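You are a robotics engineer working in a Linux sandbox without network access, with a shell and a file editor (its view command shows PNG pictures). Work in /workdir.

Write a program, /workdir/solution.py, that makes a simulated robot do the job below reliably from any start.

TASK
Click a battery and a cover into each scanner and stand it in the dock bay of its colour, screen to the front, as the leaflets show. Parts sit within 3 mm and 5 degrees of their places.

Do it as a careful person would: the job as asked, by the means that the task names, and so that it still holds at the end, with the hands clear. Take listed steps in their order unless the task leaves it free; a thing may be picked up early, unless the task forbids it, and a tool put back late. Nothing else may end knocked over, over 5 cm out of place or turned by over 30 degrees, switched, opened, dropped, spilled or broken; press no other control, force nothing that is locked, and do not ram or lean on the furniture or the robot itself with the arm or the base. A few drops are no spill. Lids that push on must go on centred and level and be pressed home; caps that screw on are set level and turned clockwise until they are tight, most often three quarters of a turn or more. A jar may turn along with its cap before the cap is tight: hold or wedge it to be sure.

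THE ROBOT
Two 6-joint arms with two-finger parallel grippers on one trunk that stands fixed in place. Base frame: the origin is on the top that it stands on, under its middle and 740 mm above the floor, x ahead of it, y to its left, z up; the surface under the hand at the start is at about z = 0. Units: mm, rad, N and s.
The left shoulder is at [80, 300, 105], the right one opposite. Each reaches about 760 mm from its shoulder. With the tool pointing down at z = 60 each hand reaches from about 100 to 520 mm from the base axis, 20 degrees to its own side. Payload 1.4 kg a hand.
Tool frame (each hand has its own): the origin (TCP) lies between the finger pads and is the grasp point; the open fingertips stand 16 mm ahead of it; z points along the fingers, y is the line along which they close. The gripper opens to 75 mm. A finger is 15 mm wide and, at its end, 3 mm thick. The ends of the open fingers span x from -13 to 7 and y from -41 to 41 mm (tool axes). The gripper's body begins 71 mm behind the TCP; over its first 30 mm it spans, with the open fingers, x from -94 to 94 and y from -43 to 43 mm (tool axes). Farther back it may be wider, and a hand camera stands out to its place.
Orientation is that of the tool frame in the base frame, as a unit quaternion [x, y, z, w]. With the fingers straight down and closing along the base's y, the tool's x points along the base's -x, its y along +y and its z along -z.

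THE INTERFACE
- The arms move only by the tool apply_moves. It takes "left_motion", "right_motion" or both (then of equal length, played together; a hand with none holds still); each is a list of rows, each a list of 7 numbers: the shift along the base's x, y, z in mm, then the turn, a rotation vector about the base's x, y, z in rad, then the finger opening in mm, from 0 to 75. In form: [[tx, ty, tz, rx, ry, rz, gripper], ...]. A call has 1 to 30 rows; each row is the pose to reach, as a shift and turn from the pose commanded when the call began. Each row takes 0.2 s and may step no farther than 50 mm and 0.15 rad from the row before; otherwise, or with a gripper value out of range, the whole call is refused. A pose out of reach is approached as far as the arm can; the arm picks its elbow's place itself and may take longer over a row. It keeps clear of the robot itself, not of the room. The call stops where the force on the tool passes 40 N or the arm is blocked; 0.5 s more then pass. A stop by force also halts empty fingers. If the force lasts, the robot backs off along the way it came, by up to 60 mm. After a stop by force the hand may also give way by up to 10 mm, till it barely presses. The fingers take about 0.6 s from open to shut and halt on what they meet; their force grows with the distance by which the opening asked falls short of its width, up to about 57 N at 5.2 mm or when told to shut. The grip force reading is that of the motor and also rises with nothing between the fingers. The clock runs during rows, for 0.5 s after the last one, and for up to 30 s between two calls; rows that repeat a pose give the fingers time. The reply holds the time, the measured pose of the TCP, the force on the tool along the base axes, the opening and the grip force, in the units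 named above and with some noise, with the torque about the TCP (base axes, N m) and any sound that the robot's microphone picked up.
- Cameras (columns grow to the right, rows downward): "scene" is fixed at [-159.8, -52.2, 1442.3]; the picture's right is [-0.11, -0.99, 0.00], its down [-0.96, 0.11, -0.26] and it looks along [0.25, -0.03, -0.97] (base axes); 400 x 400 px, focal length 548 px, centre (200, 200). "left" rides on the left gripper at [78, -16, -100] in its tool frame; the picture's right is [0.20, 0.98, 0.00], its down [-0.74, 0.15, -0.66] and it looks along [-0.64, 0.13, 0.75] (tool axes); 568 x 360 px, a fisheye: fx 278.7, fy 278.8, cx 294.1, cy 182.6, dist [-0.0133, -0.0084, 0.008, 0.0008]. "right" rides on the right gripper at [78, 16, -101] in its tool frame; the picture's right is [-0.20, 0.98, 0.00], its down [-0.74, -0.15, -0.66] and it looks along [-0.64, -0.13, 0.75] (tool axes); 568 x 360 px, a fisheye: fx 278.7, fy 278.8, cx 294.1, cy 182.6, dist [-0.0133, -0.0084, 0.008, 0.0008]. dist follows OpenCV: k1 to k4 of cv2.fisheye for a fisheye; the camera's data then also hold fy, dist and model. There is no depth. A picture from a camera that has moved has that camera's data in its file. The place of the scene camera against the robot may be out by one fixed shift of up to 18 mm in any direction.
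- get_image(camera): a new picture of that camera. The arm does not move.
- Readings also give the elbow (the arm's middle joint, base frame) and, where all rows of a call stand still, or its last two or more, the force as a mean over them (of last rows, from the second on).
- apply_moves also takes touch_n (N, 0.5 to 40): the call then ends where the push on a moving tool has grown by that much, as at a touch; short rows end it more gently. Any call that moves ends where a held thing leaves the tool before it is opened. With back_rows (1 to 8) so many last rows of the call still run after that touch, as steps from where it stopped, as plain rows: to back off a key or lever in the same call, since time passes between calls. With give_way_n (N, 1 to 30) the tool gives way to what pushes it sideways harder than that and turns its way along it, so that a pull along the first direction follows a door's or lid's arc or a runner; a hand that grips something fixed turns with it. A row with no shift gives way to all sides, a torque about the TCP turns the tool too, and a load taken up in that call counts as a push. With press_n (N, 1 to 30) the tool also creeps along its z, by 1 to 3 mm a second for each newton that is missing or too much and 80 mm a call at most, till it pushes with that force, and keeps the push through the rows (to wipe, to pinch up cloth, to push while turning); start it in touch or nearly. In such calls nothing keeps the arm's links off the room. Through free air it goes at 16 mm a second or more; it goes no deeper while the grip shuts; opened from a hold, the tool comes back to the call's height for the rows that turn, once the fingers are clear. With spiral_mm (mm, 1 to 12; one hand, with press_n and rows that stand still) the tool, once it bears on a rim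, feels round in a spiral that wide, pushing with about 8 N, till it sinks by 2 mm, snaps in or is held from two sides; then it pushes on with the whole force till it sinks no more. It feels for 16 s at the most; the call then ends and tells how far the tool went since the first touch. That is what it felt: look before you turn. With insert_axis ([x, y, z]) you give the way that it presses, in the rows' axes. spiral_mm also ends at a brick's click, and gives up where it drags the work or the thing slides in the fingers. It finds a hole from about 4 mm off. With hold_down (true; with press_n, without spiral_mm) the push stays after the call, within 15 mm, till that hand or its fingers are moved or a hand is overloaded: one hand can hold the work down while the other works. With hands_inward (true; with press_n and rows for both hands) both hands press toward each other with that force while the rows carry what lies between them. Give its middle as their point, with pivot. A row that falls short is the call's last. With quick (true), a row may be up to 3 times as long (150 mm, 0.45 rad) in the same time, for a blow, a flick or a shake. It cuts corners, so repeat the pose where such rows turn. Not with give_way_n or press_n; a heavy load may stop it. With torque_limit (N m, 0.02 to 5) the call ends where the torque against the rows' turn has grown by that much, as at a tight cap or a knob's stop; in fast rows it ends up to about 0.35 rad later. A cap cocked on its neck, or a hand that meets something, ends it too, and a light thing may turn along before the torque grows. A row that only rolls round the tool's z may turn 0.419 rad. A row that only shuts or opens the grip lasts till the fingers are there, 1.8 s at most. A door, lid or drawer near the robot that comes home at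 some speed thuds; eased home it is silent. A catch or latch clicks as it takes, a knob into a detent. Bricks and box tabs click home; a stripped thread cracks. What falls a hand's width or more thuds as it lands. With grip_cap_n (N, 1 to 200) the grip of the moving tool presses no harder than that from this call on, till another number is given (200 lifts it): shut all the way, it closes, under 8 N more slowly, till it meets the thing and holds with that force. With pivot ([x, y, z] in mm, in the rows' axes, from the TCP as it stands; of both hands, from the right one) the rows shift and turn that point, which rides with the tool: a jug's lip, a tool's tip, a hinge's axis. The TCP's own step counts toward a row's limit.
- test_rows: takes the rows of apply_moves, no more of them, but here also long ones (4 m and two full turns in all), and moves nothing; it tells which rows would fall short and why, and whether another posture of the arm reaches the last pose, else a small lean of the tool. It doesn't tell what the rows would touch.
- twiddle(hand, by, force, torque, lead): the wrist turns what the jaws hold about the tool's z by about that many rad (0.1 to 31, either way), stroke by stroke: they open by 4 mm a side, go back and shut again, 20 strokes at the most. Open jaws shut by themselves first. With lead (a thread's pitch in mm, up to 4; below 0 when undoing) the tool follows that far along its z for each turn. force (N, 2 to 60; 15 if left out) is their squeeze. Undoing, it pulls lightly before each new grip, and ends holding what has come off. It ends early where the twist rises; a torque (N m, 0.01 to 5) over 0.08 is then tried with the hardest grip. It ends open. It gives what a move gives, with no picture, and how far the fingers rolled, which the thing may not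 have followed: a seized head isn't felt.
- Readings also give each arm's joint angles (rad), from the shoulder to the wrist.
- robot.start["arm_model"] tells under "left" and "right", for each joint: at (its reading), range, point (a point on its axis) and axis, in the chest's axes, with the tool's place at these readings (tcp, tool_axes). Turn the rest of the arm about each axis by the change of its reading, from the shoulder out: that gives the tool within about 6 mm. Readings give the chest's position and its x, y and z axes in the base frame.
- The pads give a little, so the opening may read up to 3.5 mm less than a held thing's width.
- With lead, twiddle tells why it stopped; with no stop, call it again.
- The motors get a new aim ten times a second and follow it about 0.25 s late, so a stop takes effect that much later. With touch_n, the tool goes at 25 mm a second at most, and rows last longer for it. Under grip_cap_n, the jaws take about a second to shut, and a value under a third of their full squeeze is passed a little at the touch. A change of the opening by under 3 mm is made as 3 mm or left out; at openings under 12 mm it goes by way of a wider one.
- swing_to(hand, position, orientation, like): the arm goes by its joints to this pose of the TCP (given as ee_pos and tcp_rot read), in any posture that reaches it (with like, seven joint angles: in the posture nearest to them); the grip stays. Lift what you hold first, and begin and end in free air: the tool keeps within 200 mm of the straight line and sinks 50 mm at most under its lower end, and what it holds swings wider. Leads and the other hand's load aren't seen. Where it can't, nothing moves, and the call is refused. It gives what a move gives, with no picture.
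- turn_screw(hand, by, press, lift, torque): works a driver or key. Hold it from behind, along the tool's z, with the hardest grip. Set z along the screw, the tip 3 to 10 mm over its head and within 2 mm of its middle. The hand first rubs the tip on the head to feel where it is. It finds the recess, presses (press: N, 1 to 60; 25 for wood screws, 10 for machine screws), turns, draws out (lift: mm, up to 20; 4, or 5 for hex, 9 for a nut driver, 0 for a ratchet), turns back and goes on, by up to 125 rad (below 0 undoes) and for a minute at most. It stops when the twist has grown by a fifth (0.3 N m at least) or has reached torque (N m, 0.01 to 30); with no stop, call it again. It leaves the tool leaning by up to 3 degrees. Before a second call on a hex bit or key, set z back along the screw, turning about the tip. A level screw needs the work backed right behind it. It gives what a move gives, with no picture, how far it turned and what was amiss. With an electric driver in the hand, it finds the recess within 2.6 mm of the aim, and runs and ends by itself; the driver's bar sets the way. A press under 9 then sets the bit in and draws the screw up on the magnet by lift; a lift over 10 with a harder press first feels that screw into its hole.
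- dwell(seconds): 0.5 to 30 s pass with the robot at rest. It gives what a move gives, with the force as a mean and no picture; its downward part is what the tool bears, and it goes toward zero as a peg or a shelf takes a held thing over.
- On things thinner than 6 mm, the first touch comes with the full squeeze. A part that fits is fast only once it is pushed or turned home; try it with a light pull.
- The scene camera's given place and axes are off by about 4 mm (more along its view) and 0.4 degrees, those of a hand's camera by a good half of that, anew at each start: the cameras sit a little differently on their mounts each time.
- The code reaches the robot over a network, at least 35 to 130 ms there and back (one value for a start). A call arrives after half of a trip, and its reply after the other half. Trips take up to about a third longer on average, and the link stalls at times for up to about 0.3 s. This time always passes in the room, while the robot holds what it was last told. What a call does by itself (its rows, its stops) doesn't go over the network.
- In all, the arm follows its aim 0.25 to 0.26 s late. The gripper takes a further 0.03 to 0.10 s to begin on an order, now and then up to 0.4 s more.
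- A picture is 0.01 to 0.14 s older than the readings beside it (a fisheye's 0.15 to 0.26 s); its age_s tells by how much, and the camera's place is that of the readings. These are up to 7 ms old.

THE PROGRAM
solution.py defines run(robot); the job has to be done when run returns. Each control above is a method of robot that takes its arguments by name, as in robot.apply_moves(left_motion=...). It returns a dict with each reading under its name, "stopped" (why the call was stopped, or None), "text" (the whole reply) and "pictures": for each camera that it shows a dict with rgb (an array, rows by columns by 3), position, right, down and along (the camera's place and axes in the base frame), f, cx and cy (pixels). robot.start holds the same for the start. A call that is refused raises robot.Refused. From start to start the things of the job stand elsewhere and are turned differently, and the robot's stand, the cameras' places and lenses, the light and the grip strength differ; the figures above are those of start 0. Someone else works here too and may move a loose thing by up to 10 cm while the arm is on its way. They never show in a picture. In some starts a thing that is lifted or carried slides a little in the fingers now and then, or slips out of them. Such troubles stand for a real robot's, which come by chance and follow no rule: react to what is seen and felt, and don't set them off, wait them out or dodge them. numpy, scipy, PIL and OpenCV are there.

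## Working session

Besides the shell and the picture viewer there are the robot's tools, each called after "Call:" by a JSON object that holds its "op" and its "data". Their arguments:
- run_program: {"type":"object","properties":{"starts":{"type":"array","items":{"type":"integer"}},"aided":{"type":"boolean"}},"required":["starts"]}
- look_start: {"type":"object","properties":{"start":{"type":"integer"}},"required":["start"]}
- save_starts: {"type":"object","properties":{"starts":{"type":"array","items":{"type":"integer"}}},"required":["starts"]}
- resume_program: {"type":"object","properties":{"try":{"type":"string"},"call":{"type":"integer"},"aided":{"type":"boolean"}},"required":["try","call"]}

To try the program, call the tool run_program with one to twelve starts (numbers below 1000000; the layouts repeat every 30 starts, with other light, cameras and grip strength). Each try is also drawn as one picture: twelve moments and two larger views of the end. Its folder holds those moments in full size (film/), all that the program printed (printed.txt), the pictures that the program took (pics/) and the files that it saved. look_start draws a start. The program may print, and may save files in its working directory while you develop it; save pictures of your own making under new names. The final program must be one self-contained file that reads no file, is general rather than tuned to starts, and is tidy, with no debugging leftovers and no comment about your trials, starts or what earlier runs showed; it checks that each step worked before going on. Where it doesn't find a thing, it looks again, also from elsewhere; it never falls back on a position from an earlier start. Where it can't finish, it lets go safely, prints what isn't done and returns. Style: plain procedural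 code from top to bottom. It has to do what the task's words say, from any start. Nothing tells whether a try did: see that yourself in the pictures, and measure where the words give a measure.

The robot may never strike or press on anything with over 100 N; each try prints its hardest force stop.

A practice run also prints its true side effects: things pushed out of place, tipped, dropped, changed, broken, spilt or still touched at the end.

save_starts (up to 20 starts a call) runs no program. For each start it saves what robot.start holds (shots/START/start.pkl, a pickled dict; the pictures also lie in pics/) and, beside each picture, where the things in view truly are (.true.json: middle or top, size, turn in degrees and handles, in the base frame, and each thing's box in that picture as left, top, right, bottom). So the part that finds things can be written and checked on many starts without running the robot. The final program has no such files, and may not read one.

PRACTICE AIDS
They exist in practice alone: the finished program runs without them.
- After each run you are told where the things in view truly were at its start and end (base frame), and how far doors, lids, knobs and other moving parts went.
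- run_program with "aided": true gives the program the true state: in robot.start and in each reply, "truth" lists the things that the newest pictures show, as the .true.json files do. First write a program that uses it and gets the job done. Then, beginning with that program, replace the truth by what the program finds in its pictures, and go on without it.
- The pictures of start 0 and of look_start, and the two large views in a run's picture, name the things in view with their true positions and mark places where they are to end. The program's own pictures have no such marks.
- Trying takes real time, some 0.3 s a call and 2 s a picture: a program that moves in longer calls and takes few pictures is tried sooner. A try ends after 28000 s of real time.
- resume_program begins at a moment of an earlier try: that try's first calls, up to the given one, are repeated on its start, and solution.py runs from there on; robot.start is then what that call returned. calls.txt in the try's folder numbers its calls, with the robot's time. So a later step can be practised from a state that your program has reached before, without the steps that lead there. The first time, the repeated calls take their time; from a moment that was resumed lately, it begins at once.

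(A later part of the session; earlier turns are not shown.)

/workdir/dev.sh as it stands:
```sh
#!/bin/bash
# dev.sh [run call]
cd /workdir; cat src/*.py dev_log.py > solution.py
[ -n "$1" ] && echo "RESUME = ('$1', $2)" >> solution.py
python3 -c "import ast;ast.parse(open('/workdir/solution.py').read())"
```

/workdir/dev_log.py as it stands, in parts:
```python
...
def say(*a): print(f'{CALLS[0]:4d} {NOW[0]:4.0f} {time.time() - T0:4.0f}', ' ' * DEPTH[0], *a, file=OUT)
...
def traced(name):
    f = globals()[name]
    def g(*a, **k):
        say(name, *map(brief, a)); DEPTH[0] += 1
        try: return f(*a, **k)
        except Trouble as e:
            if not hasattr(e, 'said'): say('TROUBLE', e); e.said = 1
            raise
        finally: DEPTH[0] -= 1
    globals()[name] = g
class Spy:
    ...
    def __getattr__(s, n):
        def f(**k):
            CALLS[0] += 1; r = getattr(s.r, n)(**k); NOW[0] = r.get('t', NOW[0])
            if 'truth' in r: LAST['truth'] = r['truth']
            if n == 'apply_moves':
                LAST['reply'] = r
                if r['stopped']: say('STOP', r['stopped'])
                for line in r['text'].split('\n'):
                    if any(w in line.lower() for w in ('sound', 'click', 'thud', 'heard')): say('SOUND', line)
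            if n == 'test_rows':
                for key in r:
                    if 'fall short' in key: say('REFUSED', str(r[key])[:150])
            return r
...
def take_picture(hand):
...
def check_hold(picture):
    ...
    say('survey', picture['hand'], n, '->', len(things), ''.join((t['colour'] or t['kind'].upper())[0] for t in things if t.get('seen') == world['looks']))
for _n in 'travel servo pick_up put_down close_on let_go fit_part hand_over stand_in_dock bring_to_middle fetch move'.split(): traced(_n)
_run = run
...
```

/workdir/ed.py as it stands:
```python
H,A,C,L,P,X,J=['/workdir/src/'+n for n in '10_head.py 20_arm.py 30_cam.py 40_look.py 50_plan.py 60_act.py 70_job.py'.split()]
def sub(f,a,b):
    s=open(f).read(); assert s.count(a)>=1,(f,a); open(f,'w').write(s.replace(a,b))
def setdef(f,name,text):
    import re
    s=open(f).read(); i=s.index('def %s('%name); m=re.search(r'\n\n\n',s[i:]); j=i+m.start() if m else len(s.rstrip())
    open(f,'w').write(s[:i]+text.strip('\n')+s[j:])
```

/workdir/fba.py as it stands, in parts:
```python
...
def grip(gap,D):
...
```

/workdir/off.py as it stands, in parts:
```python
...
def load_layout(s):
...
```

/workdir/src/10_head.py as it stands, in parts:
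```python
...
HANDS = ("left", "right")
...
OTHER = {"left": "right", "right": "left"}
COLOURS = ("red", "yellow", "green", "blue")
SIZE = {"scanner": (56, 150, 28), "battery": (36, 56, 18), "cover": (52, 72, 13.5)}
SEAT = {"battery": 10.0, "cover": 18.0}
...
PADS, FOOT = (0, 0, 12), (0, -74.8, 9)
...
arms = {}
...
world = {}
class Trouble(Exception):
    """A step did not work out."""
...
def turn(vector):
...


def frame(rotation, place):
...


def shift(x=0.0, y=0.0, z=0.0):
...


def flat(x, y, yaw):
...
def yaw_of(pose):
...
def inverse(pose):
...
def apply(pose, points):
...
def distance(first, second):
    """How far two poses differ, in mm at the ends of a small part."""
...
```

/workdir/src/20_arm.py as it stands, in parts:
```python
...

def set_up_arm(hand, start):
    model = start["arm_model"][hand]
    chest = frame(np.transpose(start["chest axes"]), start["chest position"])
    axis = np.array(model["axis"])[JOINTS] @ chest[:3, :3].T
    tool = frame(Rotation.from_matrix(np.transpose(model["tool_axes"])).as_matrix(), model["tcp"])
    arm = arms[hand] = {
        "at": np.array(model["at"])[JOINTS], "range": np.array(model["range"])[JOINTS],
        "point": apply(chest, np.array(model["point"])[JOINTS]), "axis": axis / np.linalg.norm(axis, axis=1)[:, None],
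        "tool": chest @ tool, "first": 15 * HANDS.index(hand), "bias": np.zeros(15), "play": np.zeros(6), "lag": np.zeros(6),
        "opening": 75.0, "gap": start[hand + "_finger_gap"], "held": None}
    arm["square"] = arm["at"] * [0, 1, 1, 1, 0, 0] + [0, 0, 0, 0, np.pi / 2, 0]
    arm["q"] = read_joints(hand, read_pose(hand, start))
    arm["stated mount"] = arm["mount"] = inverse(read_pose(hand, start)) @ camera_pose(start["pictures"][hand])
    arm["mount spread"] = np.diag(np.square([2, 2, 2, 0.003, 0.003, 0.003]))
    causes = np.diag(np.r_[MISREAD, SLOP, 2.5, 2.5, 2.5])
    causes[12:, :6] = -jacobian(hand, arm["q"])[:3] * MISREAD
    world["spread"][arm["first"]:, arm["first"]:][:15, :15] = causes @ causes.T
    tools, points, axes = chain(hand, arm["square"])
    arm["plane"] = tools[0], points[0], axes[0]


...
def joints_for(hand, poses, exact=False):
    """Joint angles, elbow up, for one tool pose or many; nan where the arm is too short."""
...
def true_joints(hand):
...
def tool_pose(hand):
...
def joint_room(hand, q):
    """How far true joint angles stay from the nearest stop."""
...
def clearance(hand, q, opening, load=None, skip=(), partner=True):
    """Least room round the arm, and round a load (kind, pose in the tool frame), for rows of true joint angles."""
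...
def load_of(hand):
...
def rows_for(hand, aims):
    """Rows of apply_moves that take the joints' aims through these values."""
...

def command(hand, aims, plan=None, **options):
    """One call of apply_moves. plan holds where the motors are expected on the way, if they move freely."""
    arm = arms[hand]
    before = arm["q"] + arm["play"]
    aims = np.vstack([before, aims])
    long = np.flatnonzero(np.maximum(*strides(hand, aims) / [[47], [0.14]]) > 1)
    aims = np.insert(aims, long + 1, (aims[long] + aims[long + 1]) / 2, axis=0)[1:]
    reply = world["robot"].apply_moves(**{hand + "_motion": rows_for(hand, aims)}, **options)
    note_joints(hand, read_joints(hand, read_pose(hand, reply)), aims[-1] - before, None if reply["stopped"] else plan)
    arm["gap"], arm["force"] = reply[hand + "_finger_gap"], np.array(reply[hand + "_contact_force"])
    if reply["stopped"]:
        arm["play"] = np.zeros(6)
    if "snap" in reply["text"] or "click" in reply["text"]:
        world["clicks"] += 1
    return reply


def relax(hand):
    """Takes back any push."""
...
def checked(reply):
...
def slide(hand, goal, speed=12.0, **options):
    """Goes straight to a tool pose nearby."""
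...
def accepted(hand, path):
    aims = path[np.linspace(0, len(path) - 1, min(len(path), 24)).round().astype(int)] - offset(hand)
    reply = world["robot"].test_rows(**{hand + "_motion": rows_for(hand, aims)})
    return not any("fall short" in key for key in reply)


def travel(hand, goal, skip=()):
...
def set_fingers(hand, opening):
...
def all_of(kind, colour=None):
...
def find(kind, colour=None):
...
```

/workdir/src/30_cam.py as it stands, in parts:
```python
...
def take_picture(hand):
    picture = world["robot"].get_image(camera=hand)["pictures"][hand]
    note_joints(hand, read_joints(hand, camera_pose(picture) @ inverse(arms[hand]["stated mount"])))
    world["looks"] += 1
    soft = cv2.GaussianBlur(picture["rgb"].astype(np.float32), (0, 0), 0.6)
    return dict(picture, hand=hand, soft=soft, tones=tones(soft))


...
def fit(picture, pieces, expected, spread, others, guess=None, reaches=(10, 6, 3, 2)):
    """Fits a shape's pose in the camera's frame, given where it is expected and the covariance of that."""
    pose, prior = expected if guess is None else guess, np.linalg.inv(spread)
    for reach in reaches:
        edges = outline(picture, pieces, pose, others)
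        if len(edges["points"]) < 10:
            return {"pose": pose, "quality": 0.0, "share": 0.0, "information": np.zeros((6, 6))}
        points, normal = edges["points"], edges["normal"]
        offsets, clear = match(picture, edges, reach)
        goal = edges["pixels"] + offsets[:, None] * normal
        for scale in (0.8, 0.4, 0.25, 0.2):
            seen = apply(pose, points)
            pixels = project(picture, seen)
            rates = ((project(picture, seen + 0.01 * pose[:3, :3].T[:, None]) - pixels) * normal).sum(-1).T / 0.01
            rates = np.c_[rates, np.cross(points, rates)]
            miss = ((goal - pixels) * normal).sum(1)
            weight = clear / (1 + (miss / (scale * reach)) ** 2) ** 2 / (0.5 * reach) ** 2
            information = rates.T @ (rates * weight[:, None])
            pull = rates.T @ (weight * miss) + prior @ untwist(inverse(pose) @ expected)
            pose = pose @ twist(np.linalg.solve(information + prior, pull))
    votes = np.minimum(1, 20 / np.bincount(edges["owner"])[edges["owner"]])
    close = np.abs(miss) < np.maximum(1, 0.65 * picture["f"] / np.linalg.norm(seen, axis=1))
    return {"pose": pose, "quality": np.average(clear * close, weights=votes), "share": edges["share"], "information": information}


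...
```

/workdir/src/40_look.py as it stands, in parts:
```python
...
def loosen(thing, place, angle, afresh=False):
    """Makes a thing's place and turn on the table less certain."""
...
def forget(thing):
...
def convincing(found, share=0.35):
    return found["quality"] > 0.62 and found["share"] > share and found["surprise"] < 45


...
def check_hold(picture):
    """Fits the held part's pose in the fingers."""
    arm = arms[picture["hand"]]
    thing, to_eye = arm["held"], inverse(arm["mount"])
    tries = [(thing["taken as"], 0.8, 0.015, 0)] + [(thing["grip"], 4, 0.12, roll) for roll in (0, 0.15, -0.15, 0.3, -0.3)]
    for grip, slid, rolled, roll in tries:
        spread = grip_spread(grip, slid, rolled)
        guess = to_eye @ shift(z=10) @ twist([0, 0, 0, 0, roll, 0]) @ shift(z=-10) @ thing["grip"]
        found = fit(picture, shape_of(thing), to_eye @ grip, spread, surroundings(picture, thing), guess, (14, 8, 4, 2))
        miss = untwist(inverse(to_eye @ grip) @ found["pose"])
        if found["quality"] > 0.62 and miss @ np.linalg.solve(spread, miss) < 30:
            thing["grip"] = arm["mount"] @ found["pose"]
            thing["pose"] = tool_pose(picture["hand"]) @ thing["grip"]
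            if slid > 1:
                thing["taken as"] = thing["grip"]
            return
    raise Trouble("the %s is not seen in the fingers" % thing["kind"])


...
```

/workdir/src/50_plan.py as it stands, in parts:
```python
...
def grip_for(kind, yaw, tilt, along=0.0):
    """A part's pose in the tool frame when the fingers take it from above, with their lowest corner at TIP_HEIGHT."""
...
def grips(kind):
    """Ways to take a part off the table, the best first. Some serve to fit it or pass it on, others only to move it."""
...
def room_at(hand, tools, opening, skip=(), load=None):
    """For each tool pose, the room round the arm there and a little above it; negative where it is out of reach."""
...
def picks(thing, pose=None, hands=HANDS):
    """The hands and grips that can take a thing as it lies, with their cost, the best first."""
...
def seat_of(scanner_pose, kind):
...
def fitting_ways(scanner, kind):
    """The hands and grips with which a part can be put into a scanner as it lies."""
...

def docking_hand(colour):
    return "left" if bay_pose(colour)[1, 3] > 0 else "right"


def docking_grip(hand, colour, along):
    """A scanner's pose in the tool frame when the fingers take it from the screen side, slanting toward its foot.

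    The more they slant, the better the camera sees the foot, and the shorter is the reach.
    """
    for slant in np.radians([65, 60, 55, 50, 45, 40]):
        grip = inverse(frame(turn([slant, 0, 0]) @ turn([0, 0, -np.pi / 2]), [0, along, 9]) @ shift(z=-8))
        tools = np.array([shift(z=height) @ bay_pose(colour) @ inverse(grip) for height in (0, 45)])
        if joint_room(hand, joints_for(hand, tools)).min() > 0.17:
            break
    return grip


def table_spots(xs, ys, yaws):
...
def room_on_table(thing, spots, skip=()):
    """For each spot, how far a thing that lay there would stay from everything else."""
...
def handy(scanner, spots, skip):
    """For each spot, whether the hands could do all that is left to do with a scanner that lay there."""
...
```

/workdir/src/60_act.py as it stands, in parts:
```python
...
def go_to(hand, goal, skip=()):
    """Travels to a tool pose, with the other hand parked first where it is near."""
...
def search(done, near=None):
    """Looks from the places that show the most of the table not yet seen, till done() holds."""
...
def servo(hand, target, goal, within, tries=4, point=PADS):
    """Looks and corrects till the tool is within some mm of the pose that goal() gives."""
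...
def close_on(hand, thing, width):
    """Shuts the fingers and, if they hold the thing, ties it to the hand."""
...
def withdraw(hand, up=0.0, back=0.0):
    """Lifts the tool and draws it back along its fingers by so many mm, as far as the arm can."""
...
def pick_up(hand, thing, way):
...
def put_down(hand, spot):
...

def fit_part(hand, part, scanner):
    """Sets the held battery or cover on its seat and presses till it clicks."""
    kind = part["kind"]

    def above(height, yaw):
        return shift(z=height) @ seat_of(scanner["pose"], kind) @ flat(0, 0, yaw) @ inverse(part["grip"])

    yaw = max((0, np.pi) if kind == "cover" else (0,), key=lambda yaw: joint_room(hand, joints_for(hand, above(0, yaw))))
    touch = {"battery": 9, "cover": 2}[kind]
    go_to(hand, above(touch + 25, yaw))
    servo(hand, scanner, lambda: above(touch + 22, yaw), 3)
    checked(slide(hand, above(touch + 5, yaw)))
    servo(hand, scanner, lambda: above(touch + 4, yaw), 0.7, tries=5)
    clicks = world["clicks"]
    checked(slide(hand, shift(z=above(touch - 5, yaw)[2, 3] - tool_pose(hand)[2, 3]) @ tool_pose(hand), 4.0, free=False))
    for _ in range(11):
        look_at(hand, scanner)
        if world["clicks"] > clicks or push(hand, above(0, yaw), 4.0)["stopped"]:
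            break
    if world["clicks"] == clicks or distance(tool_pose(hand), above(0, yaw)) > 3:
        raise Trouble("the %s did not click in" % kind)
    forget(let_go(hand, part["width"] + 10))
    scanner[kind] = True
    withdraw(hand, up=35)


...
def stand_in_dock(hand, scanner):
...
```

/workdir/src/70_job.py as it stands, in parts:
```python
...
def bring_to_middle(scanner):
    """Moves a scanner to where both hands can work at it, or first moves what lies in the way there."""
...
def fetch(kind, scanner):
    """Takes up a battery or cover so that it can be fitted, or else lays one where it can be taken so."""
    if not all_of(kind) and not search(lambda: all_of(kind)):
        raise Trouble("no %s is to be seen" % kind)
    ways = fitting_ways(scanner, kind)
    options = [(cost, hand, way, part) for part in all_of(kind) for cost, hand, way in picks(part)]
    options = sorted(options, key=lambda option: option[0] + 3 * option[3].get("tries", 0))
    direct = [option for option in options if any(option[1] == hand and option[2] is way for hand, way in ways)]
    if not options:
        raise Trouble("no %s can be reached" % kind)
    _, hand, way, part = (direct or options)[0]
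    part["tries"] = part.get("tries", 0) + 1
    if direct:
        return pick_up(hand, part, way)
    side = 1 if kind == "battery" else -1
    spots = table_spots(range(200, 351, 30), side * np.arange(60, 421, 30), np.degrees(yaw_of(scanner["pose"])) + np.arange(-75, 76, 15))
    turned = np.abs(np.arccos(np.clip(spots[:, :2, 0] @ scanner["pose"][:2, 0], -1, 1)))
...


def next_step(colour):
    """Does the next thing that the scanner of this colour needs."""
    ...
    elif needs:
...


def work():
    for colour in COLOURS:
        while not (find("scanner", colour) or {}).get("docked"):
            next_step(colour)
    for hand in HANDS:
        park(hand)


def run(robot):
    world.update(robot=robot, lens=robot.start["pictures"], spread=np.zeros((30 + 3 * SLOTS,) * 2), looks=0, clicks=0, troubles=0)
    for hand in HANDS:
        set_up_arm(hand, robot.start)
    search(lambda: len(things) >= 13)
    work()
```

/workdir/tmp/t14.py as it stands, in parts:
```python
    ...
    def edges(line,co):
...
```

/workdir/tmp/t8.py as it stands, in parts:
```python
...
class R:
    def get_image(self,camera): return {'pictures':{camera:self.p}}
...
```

```bash
cd /workdir && python3 - <<'EOF'
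exec(open('/workdir/ed.py').read())
sub(C,'''    votes = np.minimum(1, 20 / np.bincount(edges["owner"])[edges["owner"]])
''','''    votes = np.minimum(1, 20 / np.bincount(edges["owner"])[edges["owner"]]) * np.linalg.norm(edges["step"], axis=1).clip(0, 0.7)
''')
sub(L,'if found["quality"] > 0.62 and miss @','if found["quality"] > 0.55 and miss @')
sub(L,'return found["quality"] > 0.62 and','return found["quality"] > 0.6 and')
sub(A,'''    reply = world["robot"].apply_moves(**{hand + "_motion": rows_for(hand, aims)}, **options)''','''    reply = ask("apply_moves", **{hand + "_motion": rows_for(hand, aims)})''')
sub(A,'''    if "snap" in reply["text"] or "click" in reply["text"]:
        world["clicks"] += 1
''','')
sub(A,', **options)',')')
sub(A,'world["robot"].test_rows(**','ask("test_rows", **')
sub(C,'world["robot"].get_image(camera=hand)','ask("get_image", camera=hand)')
sub(A,'''def set_up_arm(''','''def ask(control, **arguments):
    """Calls the robot, and counts the clicks that it hears."""
    try:
        reply = getattr(world["robot"], control)(**arguments)
    except world["robot"].Refused as refusal:
        raise Trouble("the robot refused: %s" % refusal)
    heard = reply["text"].partition("heard:")[2]
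    world["clicks"] += "snap" in heard or "click" in heard
    return reply


def set_up_arm(''')
sub(X,'''    if world["clicks"] == clicks or distance(tool_pose(hand), above(0, yaw)) > 3:
''','''    if world["clicks"] == clicks:
''')
setdef(X,'hand_over','''
def from_front(scanner):
    return scanner["grip"][2, 2] > 0


def hand_over(giver, scanner, grip):
    """Passes a scanner to the other hand, which takes it from the other side with this grip."""
    taker = OTHER[giver]
    behind = taker if from_front(scanner) else giver
    shown = flat(235, 0, np.pi * (behind == "left")) @ frame(turn([np.radians(60), 0, 0]), [0, 0, 135])

    def short(length):
        return scanner["pose"] @ inverse(grip) @ shift(z=-length)

    go_to(giver, shown @ inverse(scanner["grip"]))
    check_hold(take_picture(giver))
    if abs(held_at(grip) - held_at(scanner["grip"])) < 37:
        raise Trouble("the scanner has slid in the fingers")
    set_fingers(taker, 75)
    travel(taker, short(60))
    servo(taker, scanner, lambda: short(50), 3)
    checked(slide(taker, short(0)))
    servo(taker, scanner, lambda: short(0), 1.5, tries=3)
    close_on(taker, scanner, scanner["width"])
    arms[giver]["held"] = None
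    set_fingers(giver, 75)
    withdraw(giver, back=55)
    check_hold(take_picture(taker))
''')
sub(P,'''def docking_hand(''','''def held_at(grip):
    """How far from a part's middle, toward its head, the pads hold it."""
    return apply(inverse(grip), [PADS])[0, 1]


def docking_hand(''')
sub(P,'''def docking_grip(hand, colour, along):''','''def docking_grip(hand, colour, along):''')
sub(X,'''def fit_part(''','''def lay_aside(hand):
    """Lays what a hand holds on a free spot nearby."""
    thing = arms[hand]["held"]
    if thing["kind"] == "scanner" and from_front(thing):
        hand_over(hand, thing, grip_for("scanner", np.pi / 2, 0, held_at(thing["grip"]) - 44))
        hand = OTHER[hand]
    spots = table_spots(range(170, 381, 30), range(-420, 421, 30), range(0, 360, 20))
    spots = spots[(room_on_table(thing, spots) > 20) & (joint_room(hand, joints_for(hand, spots @ inverse(thing["grip"]))) > 0.15)]
    spots = spots[np.argsort([distance(spot, thing["pose"]) for spot in spots])[:200]]
    spots = spots[room_at(hand, spots @ inverse(thing["grip"]), thing["width"] + 14) > 5]
    if not len(spots):
        raise Trouble("there is no room to lay the %s down" % thing["kind"])
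    put_down(hand, spots[world["troubles"] % len(spots[:4])])


def fit_part(''')
setdef(J,'next_step','''
def go_on_holding(hand, scanner, needs):
    """Brings what a hand holds to its place, or lays it aside where the grip is no good for that."""
    thing = arms[hand]["held"]
    if thing["kind"] == needs and seat_turn(hand, thing["grip"], scanner, needs) is not None:
        return fit_part(hand, thing, scanner)
    if thing is scanner and not needs:
        if from_front(scanner):
            return stand_in_dock(hand, scanner)
        along = held_at(scanner["grip"])
        if hand != docking_hand(scanner["colour"]) and along < 10 and scanner["grip"][0, 1] < -0.9:
            return hand_over(hand, scanner, docking_grip(OTHER[hand], scanner["colour"], max(along + 46, 30)))
    lay_aside(hand)


def next_step(colour):
    """Does the next thing that the scanner of this colour needs."""
    for kind, name in (("dock", None), ("scanner", colour)):
        known = find(kind, name)
        if not search(lambda: find(kind, name) and not find(kind, name)["lost"], known and known["pose"]):
            raise Trouble("the %s is not to be seen" % kind)
    scanner = find("scanner", colour)
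    needs = next((kind for kind in SEAT if not scanner.get(kind)), None)
    for hand in HANDS:
        if arms[hand]["held"]:
            return go_on_holding(hand, scanner, needs)
    takes = [pick for pick in picks(scanner, hands=[OTHER[docking_hand(colour)]]) if pick[2]["serves"]]
    if not handy(scanner, scanner["pose"][None], [scanner])[0] or not (needs or takes):
        bring_to_middle(scanner)
    elif needs:
        fetch(needs, scanner)
    else:
        pick_up(takes[0][1], scanner, takes[0][2])


def recover():
    """Frees the hands after a step has failed, and notes what has slipped from them."""
    for hand in sorted(HANDS, key=lambda hand: bool(arms[hand]["held"])):
        arm = arms[hand]
        relax(hand)
        command(hand, [arm["q"] + arm["play"]] * 2)
        thing = arm["held"]
        if thing and arm["gap"] < thing["width"] - 25:
            thing["hand"] = arm["held"] = None
            thing.update(pose=flat(*thing["pose"][:2, 3], yaw_of(thing["pose"])), lost=True)
            loosen(thing, 40, 0.5, afresh=True)
            if thing["kind"] in SEAT:
                forget(thing)
        if tool_pose(hand)[2, 3] < 50 or clearance(hand, true_joints(hand), arm["gap"], load_of(hand))[0] < 12:
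            withdraw(hand, up=35) if arm["held"] else withdraw(hand, back=45)


def attempt(step, *arguments):
    """Runs a step. Where it fails, says why and frees the hands."""
    for action in (lambda: step(*arguments), recover, recover):
        try:
            return action()
        except Trouble as trouble:
            world["troubles"] += 1
            print("Trouble:", trouble)


def docked(colour):
    return any(scanner.get("docked") for scanner in all_of("scanner", colour))
''')
setdef(J,'work','''
def work():
    for colour in COLOURS:
        patience = world["troubles"] + 12
        for _ in range(45):
            if not docked(colour) and world["troubles"] < patience:
                attempt(next_step, colour)
    for step in (lay_aside, lay_aside, lay_aside, park, park):
        for hand in HANDS:
            if bool(arms[hand]["held"]) == (step is lay_aside):
                attempt(step, hand)
    left = [colour for colour in COLOURS if not docked(colour)]
    print("Not done: the scanners " + ", ".join(left) if left else "All four scanners stand in their bays.")
''')
setdef(P,'fitting_ways','''
def seat_turn(hand, grip, scanner, kind):
    """The turn with which a part in this grip is best set on its seat (a cover goes either way round), or None."""
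    yaws = np.array([0, np.pi] if kind == "cover" else [0])
    tools = np.array([seat_of(scanner["pose"], kind) @ flat(0, 0, yaw) @ inverse(grip) for yaw in yaws])
    fine = room_at(hand, tools, SIZE[kind][0] + 10, [scanner]) > 2.5
    if fine.any() and abs(grip[1, 0]) > 0.9 and grip[2, 2] < -0.93:
        return yaws[(joint_room(hand, joints_for(hand, tools)) + 9 * fine).argmax()]
    return None
''')
sub(J,'''    ways = fitting_ways(scanner, kind)
''','''    ways = [(hand, way) for hand in HANDS for way in grips(kind) if way["serves"] and seat_turn(hand, way["grip"], scanner, kind) is not None]
''')
sub(X,'''    kind = part["kind"]

    def above(height, yaw):
        return shift(z=height) @ seat_of(scanner["pose"], kind) @ flat(0, 0, yaw) @ inverse(part["grip"])

    yaw = max((0, np.pi) if kind == "cover" else (0,), key=lambda yaw: joint_room(hand, joints_for(hand, above(0, yaw))))
''','''    kind = part["kind"]
    yaw = seat_turn(hand, part["grip"], scanner, kind)

    def above(height):
        return shift(z=height) @ seat_of(scanner["pose"], kind) @ flat(0, 0, yaw) @ inverse(part["grip"])

''')
s=open(X).read(); import re
s=re.sub(r'above\(([^()]*), yaw\)',r'above(\1)',s); open(X,'w').write(s)
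sub(X,'    return scanner["grip"][2, 2] > 0\n','    """Whether a held scanner is held from the screen side."""\n    return scanner["grip"][2, 2] > 0\n')
sub('/workdir/dev_log.py','fetch move','fetch move lay_aside recover search')
sub('/workdir/dev_log.py','''    globals()[name] = g''','''    globals()[name] = g if name != 'search' else lambda done, near=None: done() or g(done, near)''')
sub('/workdir/dev_log.py','''                if r['stopped']: say('STOP', r['stopped'])
''','''                if r['stopped']: say('STOP', r['stopped'])
            if 1:
''')
EOF
grep -n "grip\"\]\[0, 1\]\|grip\[1, 0\]" src/*.py; cat > tmp/t18.py <<'EOF'
exec(open('/workdir/off.py').read())
print(grip_for('scanner',np.pi/2,0,-12), held_at(grip_for('scanner',np.pi/2,0,-12)))
load_layout(7); g=docking_grip('left','red',34); print(g,held_at(g))
EOF
python3 tmp/t18.py; ./dev.sh
```

```text
src/50_plan.py:63:    if fine.any() and abs(grip[1, 0]) > 0.9 and grip[2, 2] < -0.93:
src/70_job.py:61:        if hand != docking_hand(scanner["colour"]) and along < 10 and scanner["grip"][0, 1] < -0.9:
[[ -0.   -1.   -0.  -13.5]
 [ -1.    0.   -0.    0. ]
 [ -0.   -0.   -1.   21. ]
 [  0.    0.    0.    1. ]] -13.5
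[[ 0.   -0.42 -0.91 22.53]
 [ 1.    0.    0.   -0.  ]
 [-0.   -0.91  0.42 35.01]
 [ 0.    0.    0.    1.  ]] 30.374768851853393
```

```bash
cd /workdir && python3 - <<'EOF'
exec(open('/workdir/ed.py').read())
sub('/workdir/dev_log.py','''            if not hasattr(e, 'said'): say('TROUBLE', e); e.said = 1
''','''            if not hasattr(e, 'said'):
                say('TROUBLE', e); e.said = 1
                say('truth', [(t['name'][-7:], t['centre'], t['yaw'], t.get('tilt')) for t in LAST.get('truth', []) if 'trial' not in t['name'] and 'leaf' not in t['name']])
''')
EOF
./dev.sh
cat > lg.sh <<'EOF'
#!/bin/bash
# summary of runs
for r in "$@"; do echo "== $r"; grep -E 'STOP|TROUBLE|REFUSED|Error|^ *[0-9]+ +[0-9]+ +[0-9]+ +(move|stand_in|lay_aside|search|END)|thud' /workdir/runs/$r/out.txt | cut -c1-190 | head -${N:-40}; tail -1 /workdir/runs/$r/printed.txt; done
EOF
chmod +x lg.sh
```

```text
(no output)
```

Call:
{"op": "run_program", "data": {"starts": [32,35,38,40], "aided": true}}

```text
start 32: the program ran to its end; ended at 84 s after 67 calls; force stops 0; side effects: scan battery1 is still touched; picture: runs/014_start32/film.png
truly, at the start (base frame, mm): parcel scanner middle [261.0, -62.0, 14.0], turned -86.0 degrees; parcel scanner middle [322.0, -273.0, 14.0], turned -96.0 degrees; parcel scanner middle [274.0, 42.0, 14.0], turned -82.0 degrees; parcel scanner middle [318.0, -186.0, 14.0], turned -90.0 degrees; scanner battery middle [228.0, 131.0, 9.0], turned -49.0 degrees; battery cover middle [161.0, -327.0, 7.0], turned -95.0 degrees; scanner battery middle [183.0, 226.0, 9.0], turned -116.0 degrees; battery cover middle [151.0, -419.0, 7.0], turned -121.0 degrees; scanner battery middle [455.0, 185.0, 9.0], turned -86.0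 degrees; battery cover middle [266.0, -356.0, 7.0], turned -80.0 degrees; scanner battery middle [445.0, 247.0, 9.0], turned -110.0 degrees; battery cover middle [348.0, -465.0, 7.0], turned -31.0 degrees; leaflet middle [604.0, -347.0, 133.0], turned -90.0 degrees; leaflet middle [603.0, 118.0, 133.0], turned -89.0 degrees; trial parcel middle [795.0, -452.0, 23.0], turned 83.0 degrees
truly, at the end (base frame, mm): parcel scanner middle [261.0, -62.0, 14.0], turned -86.0 degrees; parcel scanner middle [322.0, -273.0, 14.0], turned -96.0 degrees; parcel scanner middle [274.0, 42.0, 14.0], turned -82.0 degrees; parcel scanner middle [318.0, -186.0, 14.0], turned -90.0 degrees; scanner battery middle [228.0, 131.0, 9.0], turned -49.0 degrees; battery cover middle [161.0, -327.0, 7.0], turned -95.0 degrees; scanner battery middle [261.0, -62.0, 31.0], turned -86.0 degrees; battery cover middle [151.0, -419.0, 7.0], turned -121.0 degrees; scanner battery middle [455.0, 185.0, 9.0], turned -86.0 degrees; battery cover middle [266.0, -356.0, 7.0], turned -80.0 degrees; scanner battery middle [445.0, 247.0, 9.0], turned -110.0 degrees; battery cover middle [348.0, -465.0, 7.0], turned -31.0 degrees; leaflet middle [604.0, -347.0, 133.0], turned -90.0 degrees; leaflet middle [603.0, 118.0, 133.0], turned -89.0 degrees

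start 35: the program ran to its end; ended at 60 s after 51 calls; force stops 0; side effects: scan battery3 is still touched; picture: runs/014_start35/film.png
truly, at the start (base frame, mm): parcel scanner middle [320.0, -12.0, 14.0], turned -97.0 degrees; parcel scanner middle [290.0, -205.0, 14.0], turned -87.0 degrees; parcel scanner middle [320.0, 96.0, 14.0], turned 98.0 degrees; parcel scanner middle [327.0, -120.0, 14.0], turned -85.0 degrees; scanner battery middle [189.0, 160.0, 9.0], turned -84.0 degrees; battery cover middle [197.0, -291.0, 7.0], turned -90.0 degrees; scanner battery middle [244.0, 273.0, 9.0], turned -88.0 degrees; battery cover middle [247.0, -431.0, 7.0], turned -72.0 degrees; scanner battery middle [278.0, 195.0, 9.0], turned -90.0 degrees; battery cover middle [324.0, -309.0, 7.0], turned -95.0 degrees; scanner battery middle [370.0, 238.0, 9.0], turned 155.0 degrees; battery cover middle [363.0, -399.0, 7.0], turned -78.0 degrees; leaflet middle [612.0, -325.0, 133.0], turned -90.0 degrees; leaflet middle [604.0, 173.0, 133.0], turned -90.0 degrees; trial parcel middle [803.0, 406.0, 88.0], turned 97.0 degrees; trial parcel middle [795.0, -402.0, 23.0], turned 83.0 degrees
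truly, at the end (base frame, mm): parcel scanner middle [320.0, -12.0, 14.0], turned -97.0 degrees; parcel scanner middle [290.0, -205.0, 14.0], turned -87.0 degrees; parcel scanner middle [320.0, 96.0, 14.0], turned 98.0 degrees; parcel scanner middle [327.0, -120.0, 14.0], turned -85.0 degrees; scanner battery middle [189.0, 160.0, 9.0], turned -84.0 degrees; battery cover middle [197.0, -291.0, 7.0], turned -90.0 degrees; scanner battery middle [244.0, 273.0, 9.0], turned -88.0 degrees; battery cover middle [247.0, -431.0, 7.0], turned -72.0 degrees; scanner battery middle [278.0, 195.0, 9.0], turned -90.0 degrees; battery cover middle [324.0, -309.0, 7.0], turned -95.0 degrees; scanner battery middle [320.0, -12.0, 32.0], turned -98.0 degrees; battery cover middle [363.0, -399.0, 7.0], turned -78.0 degrees; leaflet middle [604.0, 173.0, 133.0], turned -90.0 degrees; leaflet middle [612.0, -325.0, 133.0], turned -90.0 degrees

start 38: the program ran to its end; ended at 72 s after 57 calls; force stops 0; side effects: scan yellow is still touched; picture: runs/014_start38/film.png
truly, at the start (base frame, mm): parcel scanner middle [316.0, 185.0, 14.0], turned -78.0 degrees; parcel scanner middle [281.0, -21.0, 14.0], turned -92.0 degrees; parcel scanner middle [270.0, 300.0, 14.0], turned -76.0 degrees; parcel scanner middle [245.0, 67.0, 14.0], turned -90.0 degrees; scanner battery middle [267.0, 392.0, 9.0], turned -133.0 degrees; battery cover middle [108.0, 24.0, 7.0], turned -92.0 degrees; scanner battery middle [201.0, 481.0, 9.0], turned -97.0 degrees; battery cover middle [228.0, -174.0, 7.0], turned -80.0 degrees; scanner battery middle [433.0, 374.0, 9.0], turned -81.0 degrees; battery cover middle [335.0, -102.0, 7.0], turned -94.0 degrees;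 scanner battery middle [309.0, 482.0, 9.0], turned 98.0 degrees; battery cover middle [441.0, -144.0, 7.0], turned -120.0 degrees; leaflet middle [610.0, 390.0, 133.0], turned -91.0 degrees; leaflet middle [614.0, -102.0, 133.0], turned -90.0 degrees; trial parcel middle [805.0, -367.0, 80.0], turned 84.0 degrees; trial parcel middle [795.0, -202.0, 23.0], turned 83.0 degrees
truly, at the end (base frame, mm): parcel scanner middle [316.0, 185.0, 14.0], turned -78.0 degrees; parcel scanner middle [201.0, -117.0, 22.0], turned -92.0 degrees; parcel scanner middle [270.0, 300.0, 14.0], turned -76.0 degrees; parcel scanner middle [245.0, 67.0, 14.0], turned -90.0 degrees; scanner battery middle [267.0, 392.0, 9.0], turned -133.0 degrees; battery cover middle [108.0, 24.0, 7.0], turned -92.0 degrees; scanner battery middle [201.0, 481.0, 9.0], turned -97.0 degrees; battery cover middle [230.0, -177.0, 7.0], turned -81.0 degrees; scanner battery middle [433.0, 374.0, 9.0], turned -81.0 degrees; battery cover middle [335.0, -102.0, 7.0], turned -94.0 degrees; scanner battery middle [309.0, 482.0, 9.0], turned 98.0 degrees; battery cover middle [441.0, -144.0, 7.0], turned -120.0 degrees; leaflet middle [614.0, -102.0, 133.0], turned -90.0 degrees

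start 40: the program ran to its end; ended at 78 s after 58 calls; force stops 0; side effects: scan green is still touched; picture: runs/014_start40/film.png
truly, at the start (base frame, mm): parcel scanner middle [303.0, -129.0, 14.0], turned -95.0 degrees; parcel scanner middle [266.0, -289.0, 14.0], turned -90.0 degrees; parcel scanner middle [297.0, -43.0, 14.0], turned 93.0 degrees; parcel scanner middle [295.0, -210.0, 14.0], turned -88.0 degrees; scanner battery middle [284.0, 59.0, 9.0], turned -25.0 degrees; battery cover middle [227.0, -371.0, 7.0], turned -72.0 degrees; scanner battery middle [217.0, 156.0, 9.0], turned -121.0 degrees; battery cover middle [169.0, -453.0, 7.0], turned -90.0 degrees; scanner battery middle [442.0, 113.0, 9.0], turned -157.0 degrees; battery cover middle [377.0, -402.0, 7.0], turned -77.0 degrees; scanner battery middle [318.0, 204.0, 9.0], turned -73.0 degrees; battery cover middle [418.0, -529.0, 7.0], turned 108.0 degrees; leaflet middle [604.0, -397.0, 133.0], turned -90.0 degrees; leaflet middle [604.0, 73.0, 133.0], turned -90.0 degrees; trial parcel middle [805.0, 308.0, 35.0], turned 86.0 degrees
truly, at the end (base frame, mm): parcel scanner middle [303.0, -129.0, 14.0], turned -95.0 degrees; parcel scanner middle [266.0, -289.0, 14.0], turned -90.0 degrees; parcel scanner middle [170.0, 90.0, 19.0], turned 78.0 degrees; parcel scanner middle [295.0, -210.0, 14.0], turned -88.0 degrees; scanner battery middle [284.0, 59.0, 9.0], turned -25.0 degrees; battery cover middle [227.0, -371.0, 7.0], turned -72.0 degrees; scanner battery middle [217.0, 156.0, 9.0], turned -121.0 degrees; battery cover middle [169.0, -453.0, 7.0], turned -90.0 degrees; scanner battery middle [442.0, 113.0, 9.0], turned -157.0 degrees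; battery cover middle [377.0, -402.0, 7.0], turned -77.0 degrees; scanner battery middle [318.0, 204.0, 9.0], turned -73.0 degrees; battery cover middle [418.0, -529.0, 7.0], turned 108.0 degrees; leaflet middle [604.0, -397.0, 133.0], turned -90.0 degrees; leaflet middle [604.0, 73.0, 133.0], turned -90.0 degrees
```

```bash
cd /workdir && ./lg.sh 014_start32 | tail -30; tail -30 runs/014_start32/out.txt; wc -l src/*.py
```

```text
== 014_start32
   0    0    0  search fn None
TypeError: slide() got an unexpected keyword argument 'free'
  67   84   92  END
  66   84   91    nudge 1.3 -> 1.1 in 6
  67   84   92    hold q0.89 s0.73 gap 35.0 change [ 0.01 -0.01  0.04  0.01  0.01 -0.05]
  67   84   92    look redscanner[262. -64.] q1.00 s0.55 change [-0.79 -0.26  0.25 -0.15  0.04 -0.05] REL [-0.2 -0.4 12.4 -0.4  0.1  0.4] F [-0.9 -0.1 -1.2]
Traceback (most recent call last):
  File "solution.py", line 1657, in run
    try: resume(Spy(robot), *RESUME) if RESUME else _run(Spy(robot))
                                                    ~~~~^^^^^^^^^^^^
  File "solution.py", line 1572, in run
    work()
    ~~~~^^
  File "solution.py", line 1558, in work
    attempt(next_step, colour)
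    ~~~~~~~^^^^^^^^^^^^^^^^^^^
  File "solution.py", line 1543, in attempt
    return action()
  File "solution.py", line 1541, in <lambda>
    for action in (lambda: step(*arguments), recover, recover):
                           ~~~~^^^^^^^^^^^^
  File "solution.py", line 1512, in next_step
    return go_on_holding(hand, scanner, needs)
  File "solution.py", line 1492, in go_on_holding
    return fit_part(hand, thing, scanner)
  File "solution.py", line 1589, in g
    try: return f(*a, **k)
                ~^^^^^^^^^
  File "solution.py", line 1373, in fit_part
    checked(slide(hand, shift(z=above(touch - 5)[2, 3] - tool_pose(hand)[2, 3]) @ tool_pose(hand), 4.0, free=False))
            ~~~~~^^^^^^^^^^^^^^^^^^^^^^^^^^^^^^^^^^^^^^^^^^^^^^^^^^^^^^^^^^^^^^^^^^^^^^^^^^^^^^^^^^^^^^^^^^^^^^^^^^
TypeError: slide() got an unexpected keyword argument 'free'
  67   84   92  END
  106 src/10_head.py
  435 src/20_arm.py
  237 src/30_cam.py
  279 src/40_look.py
  143 src/50_plan.py
  236 src/60_act.py
  136 src/70_job.py
 1572 total
```

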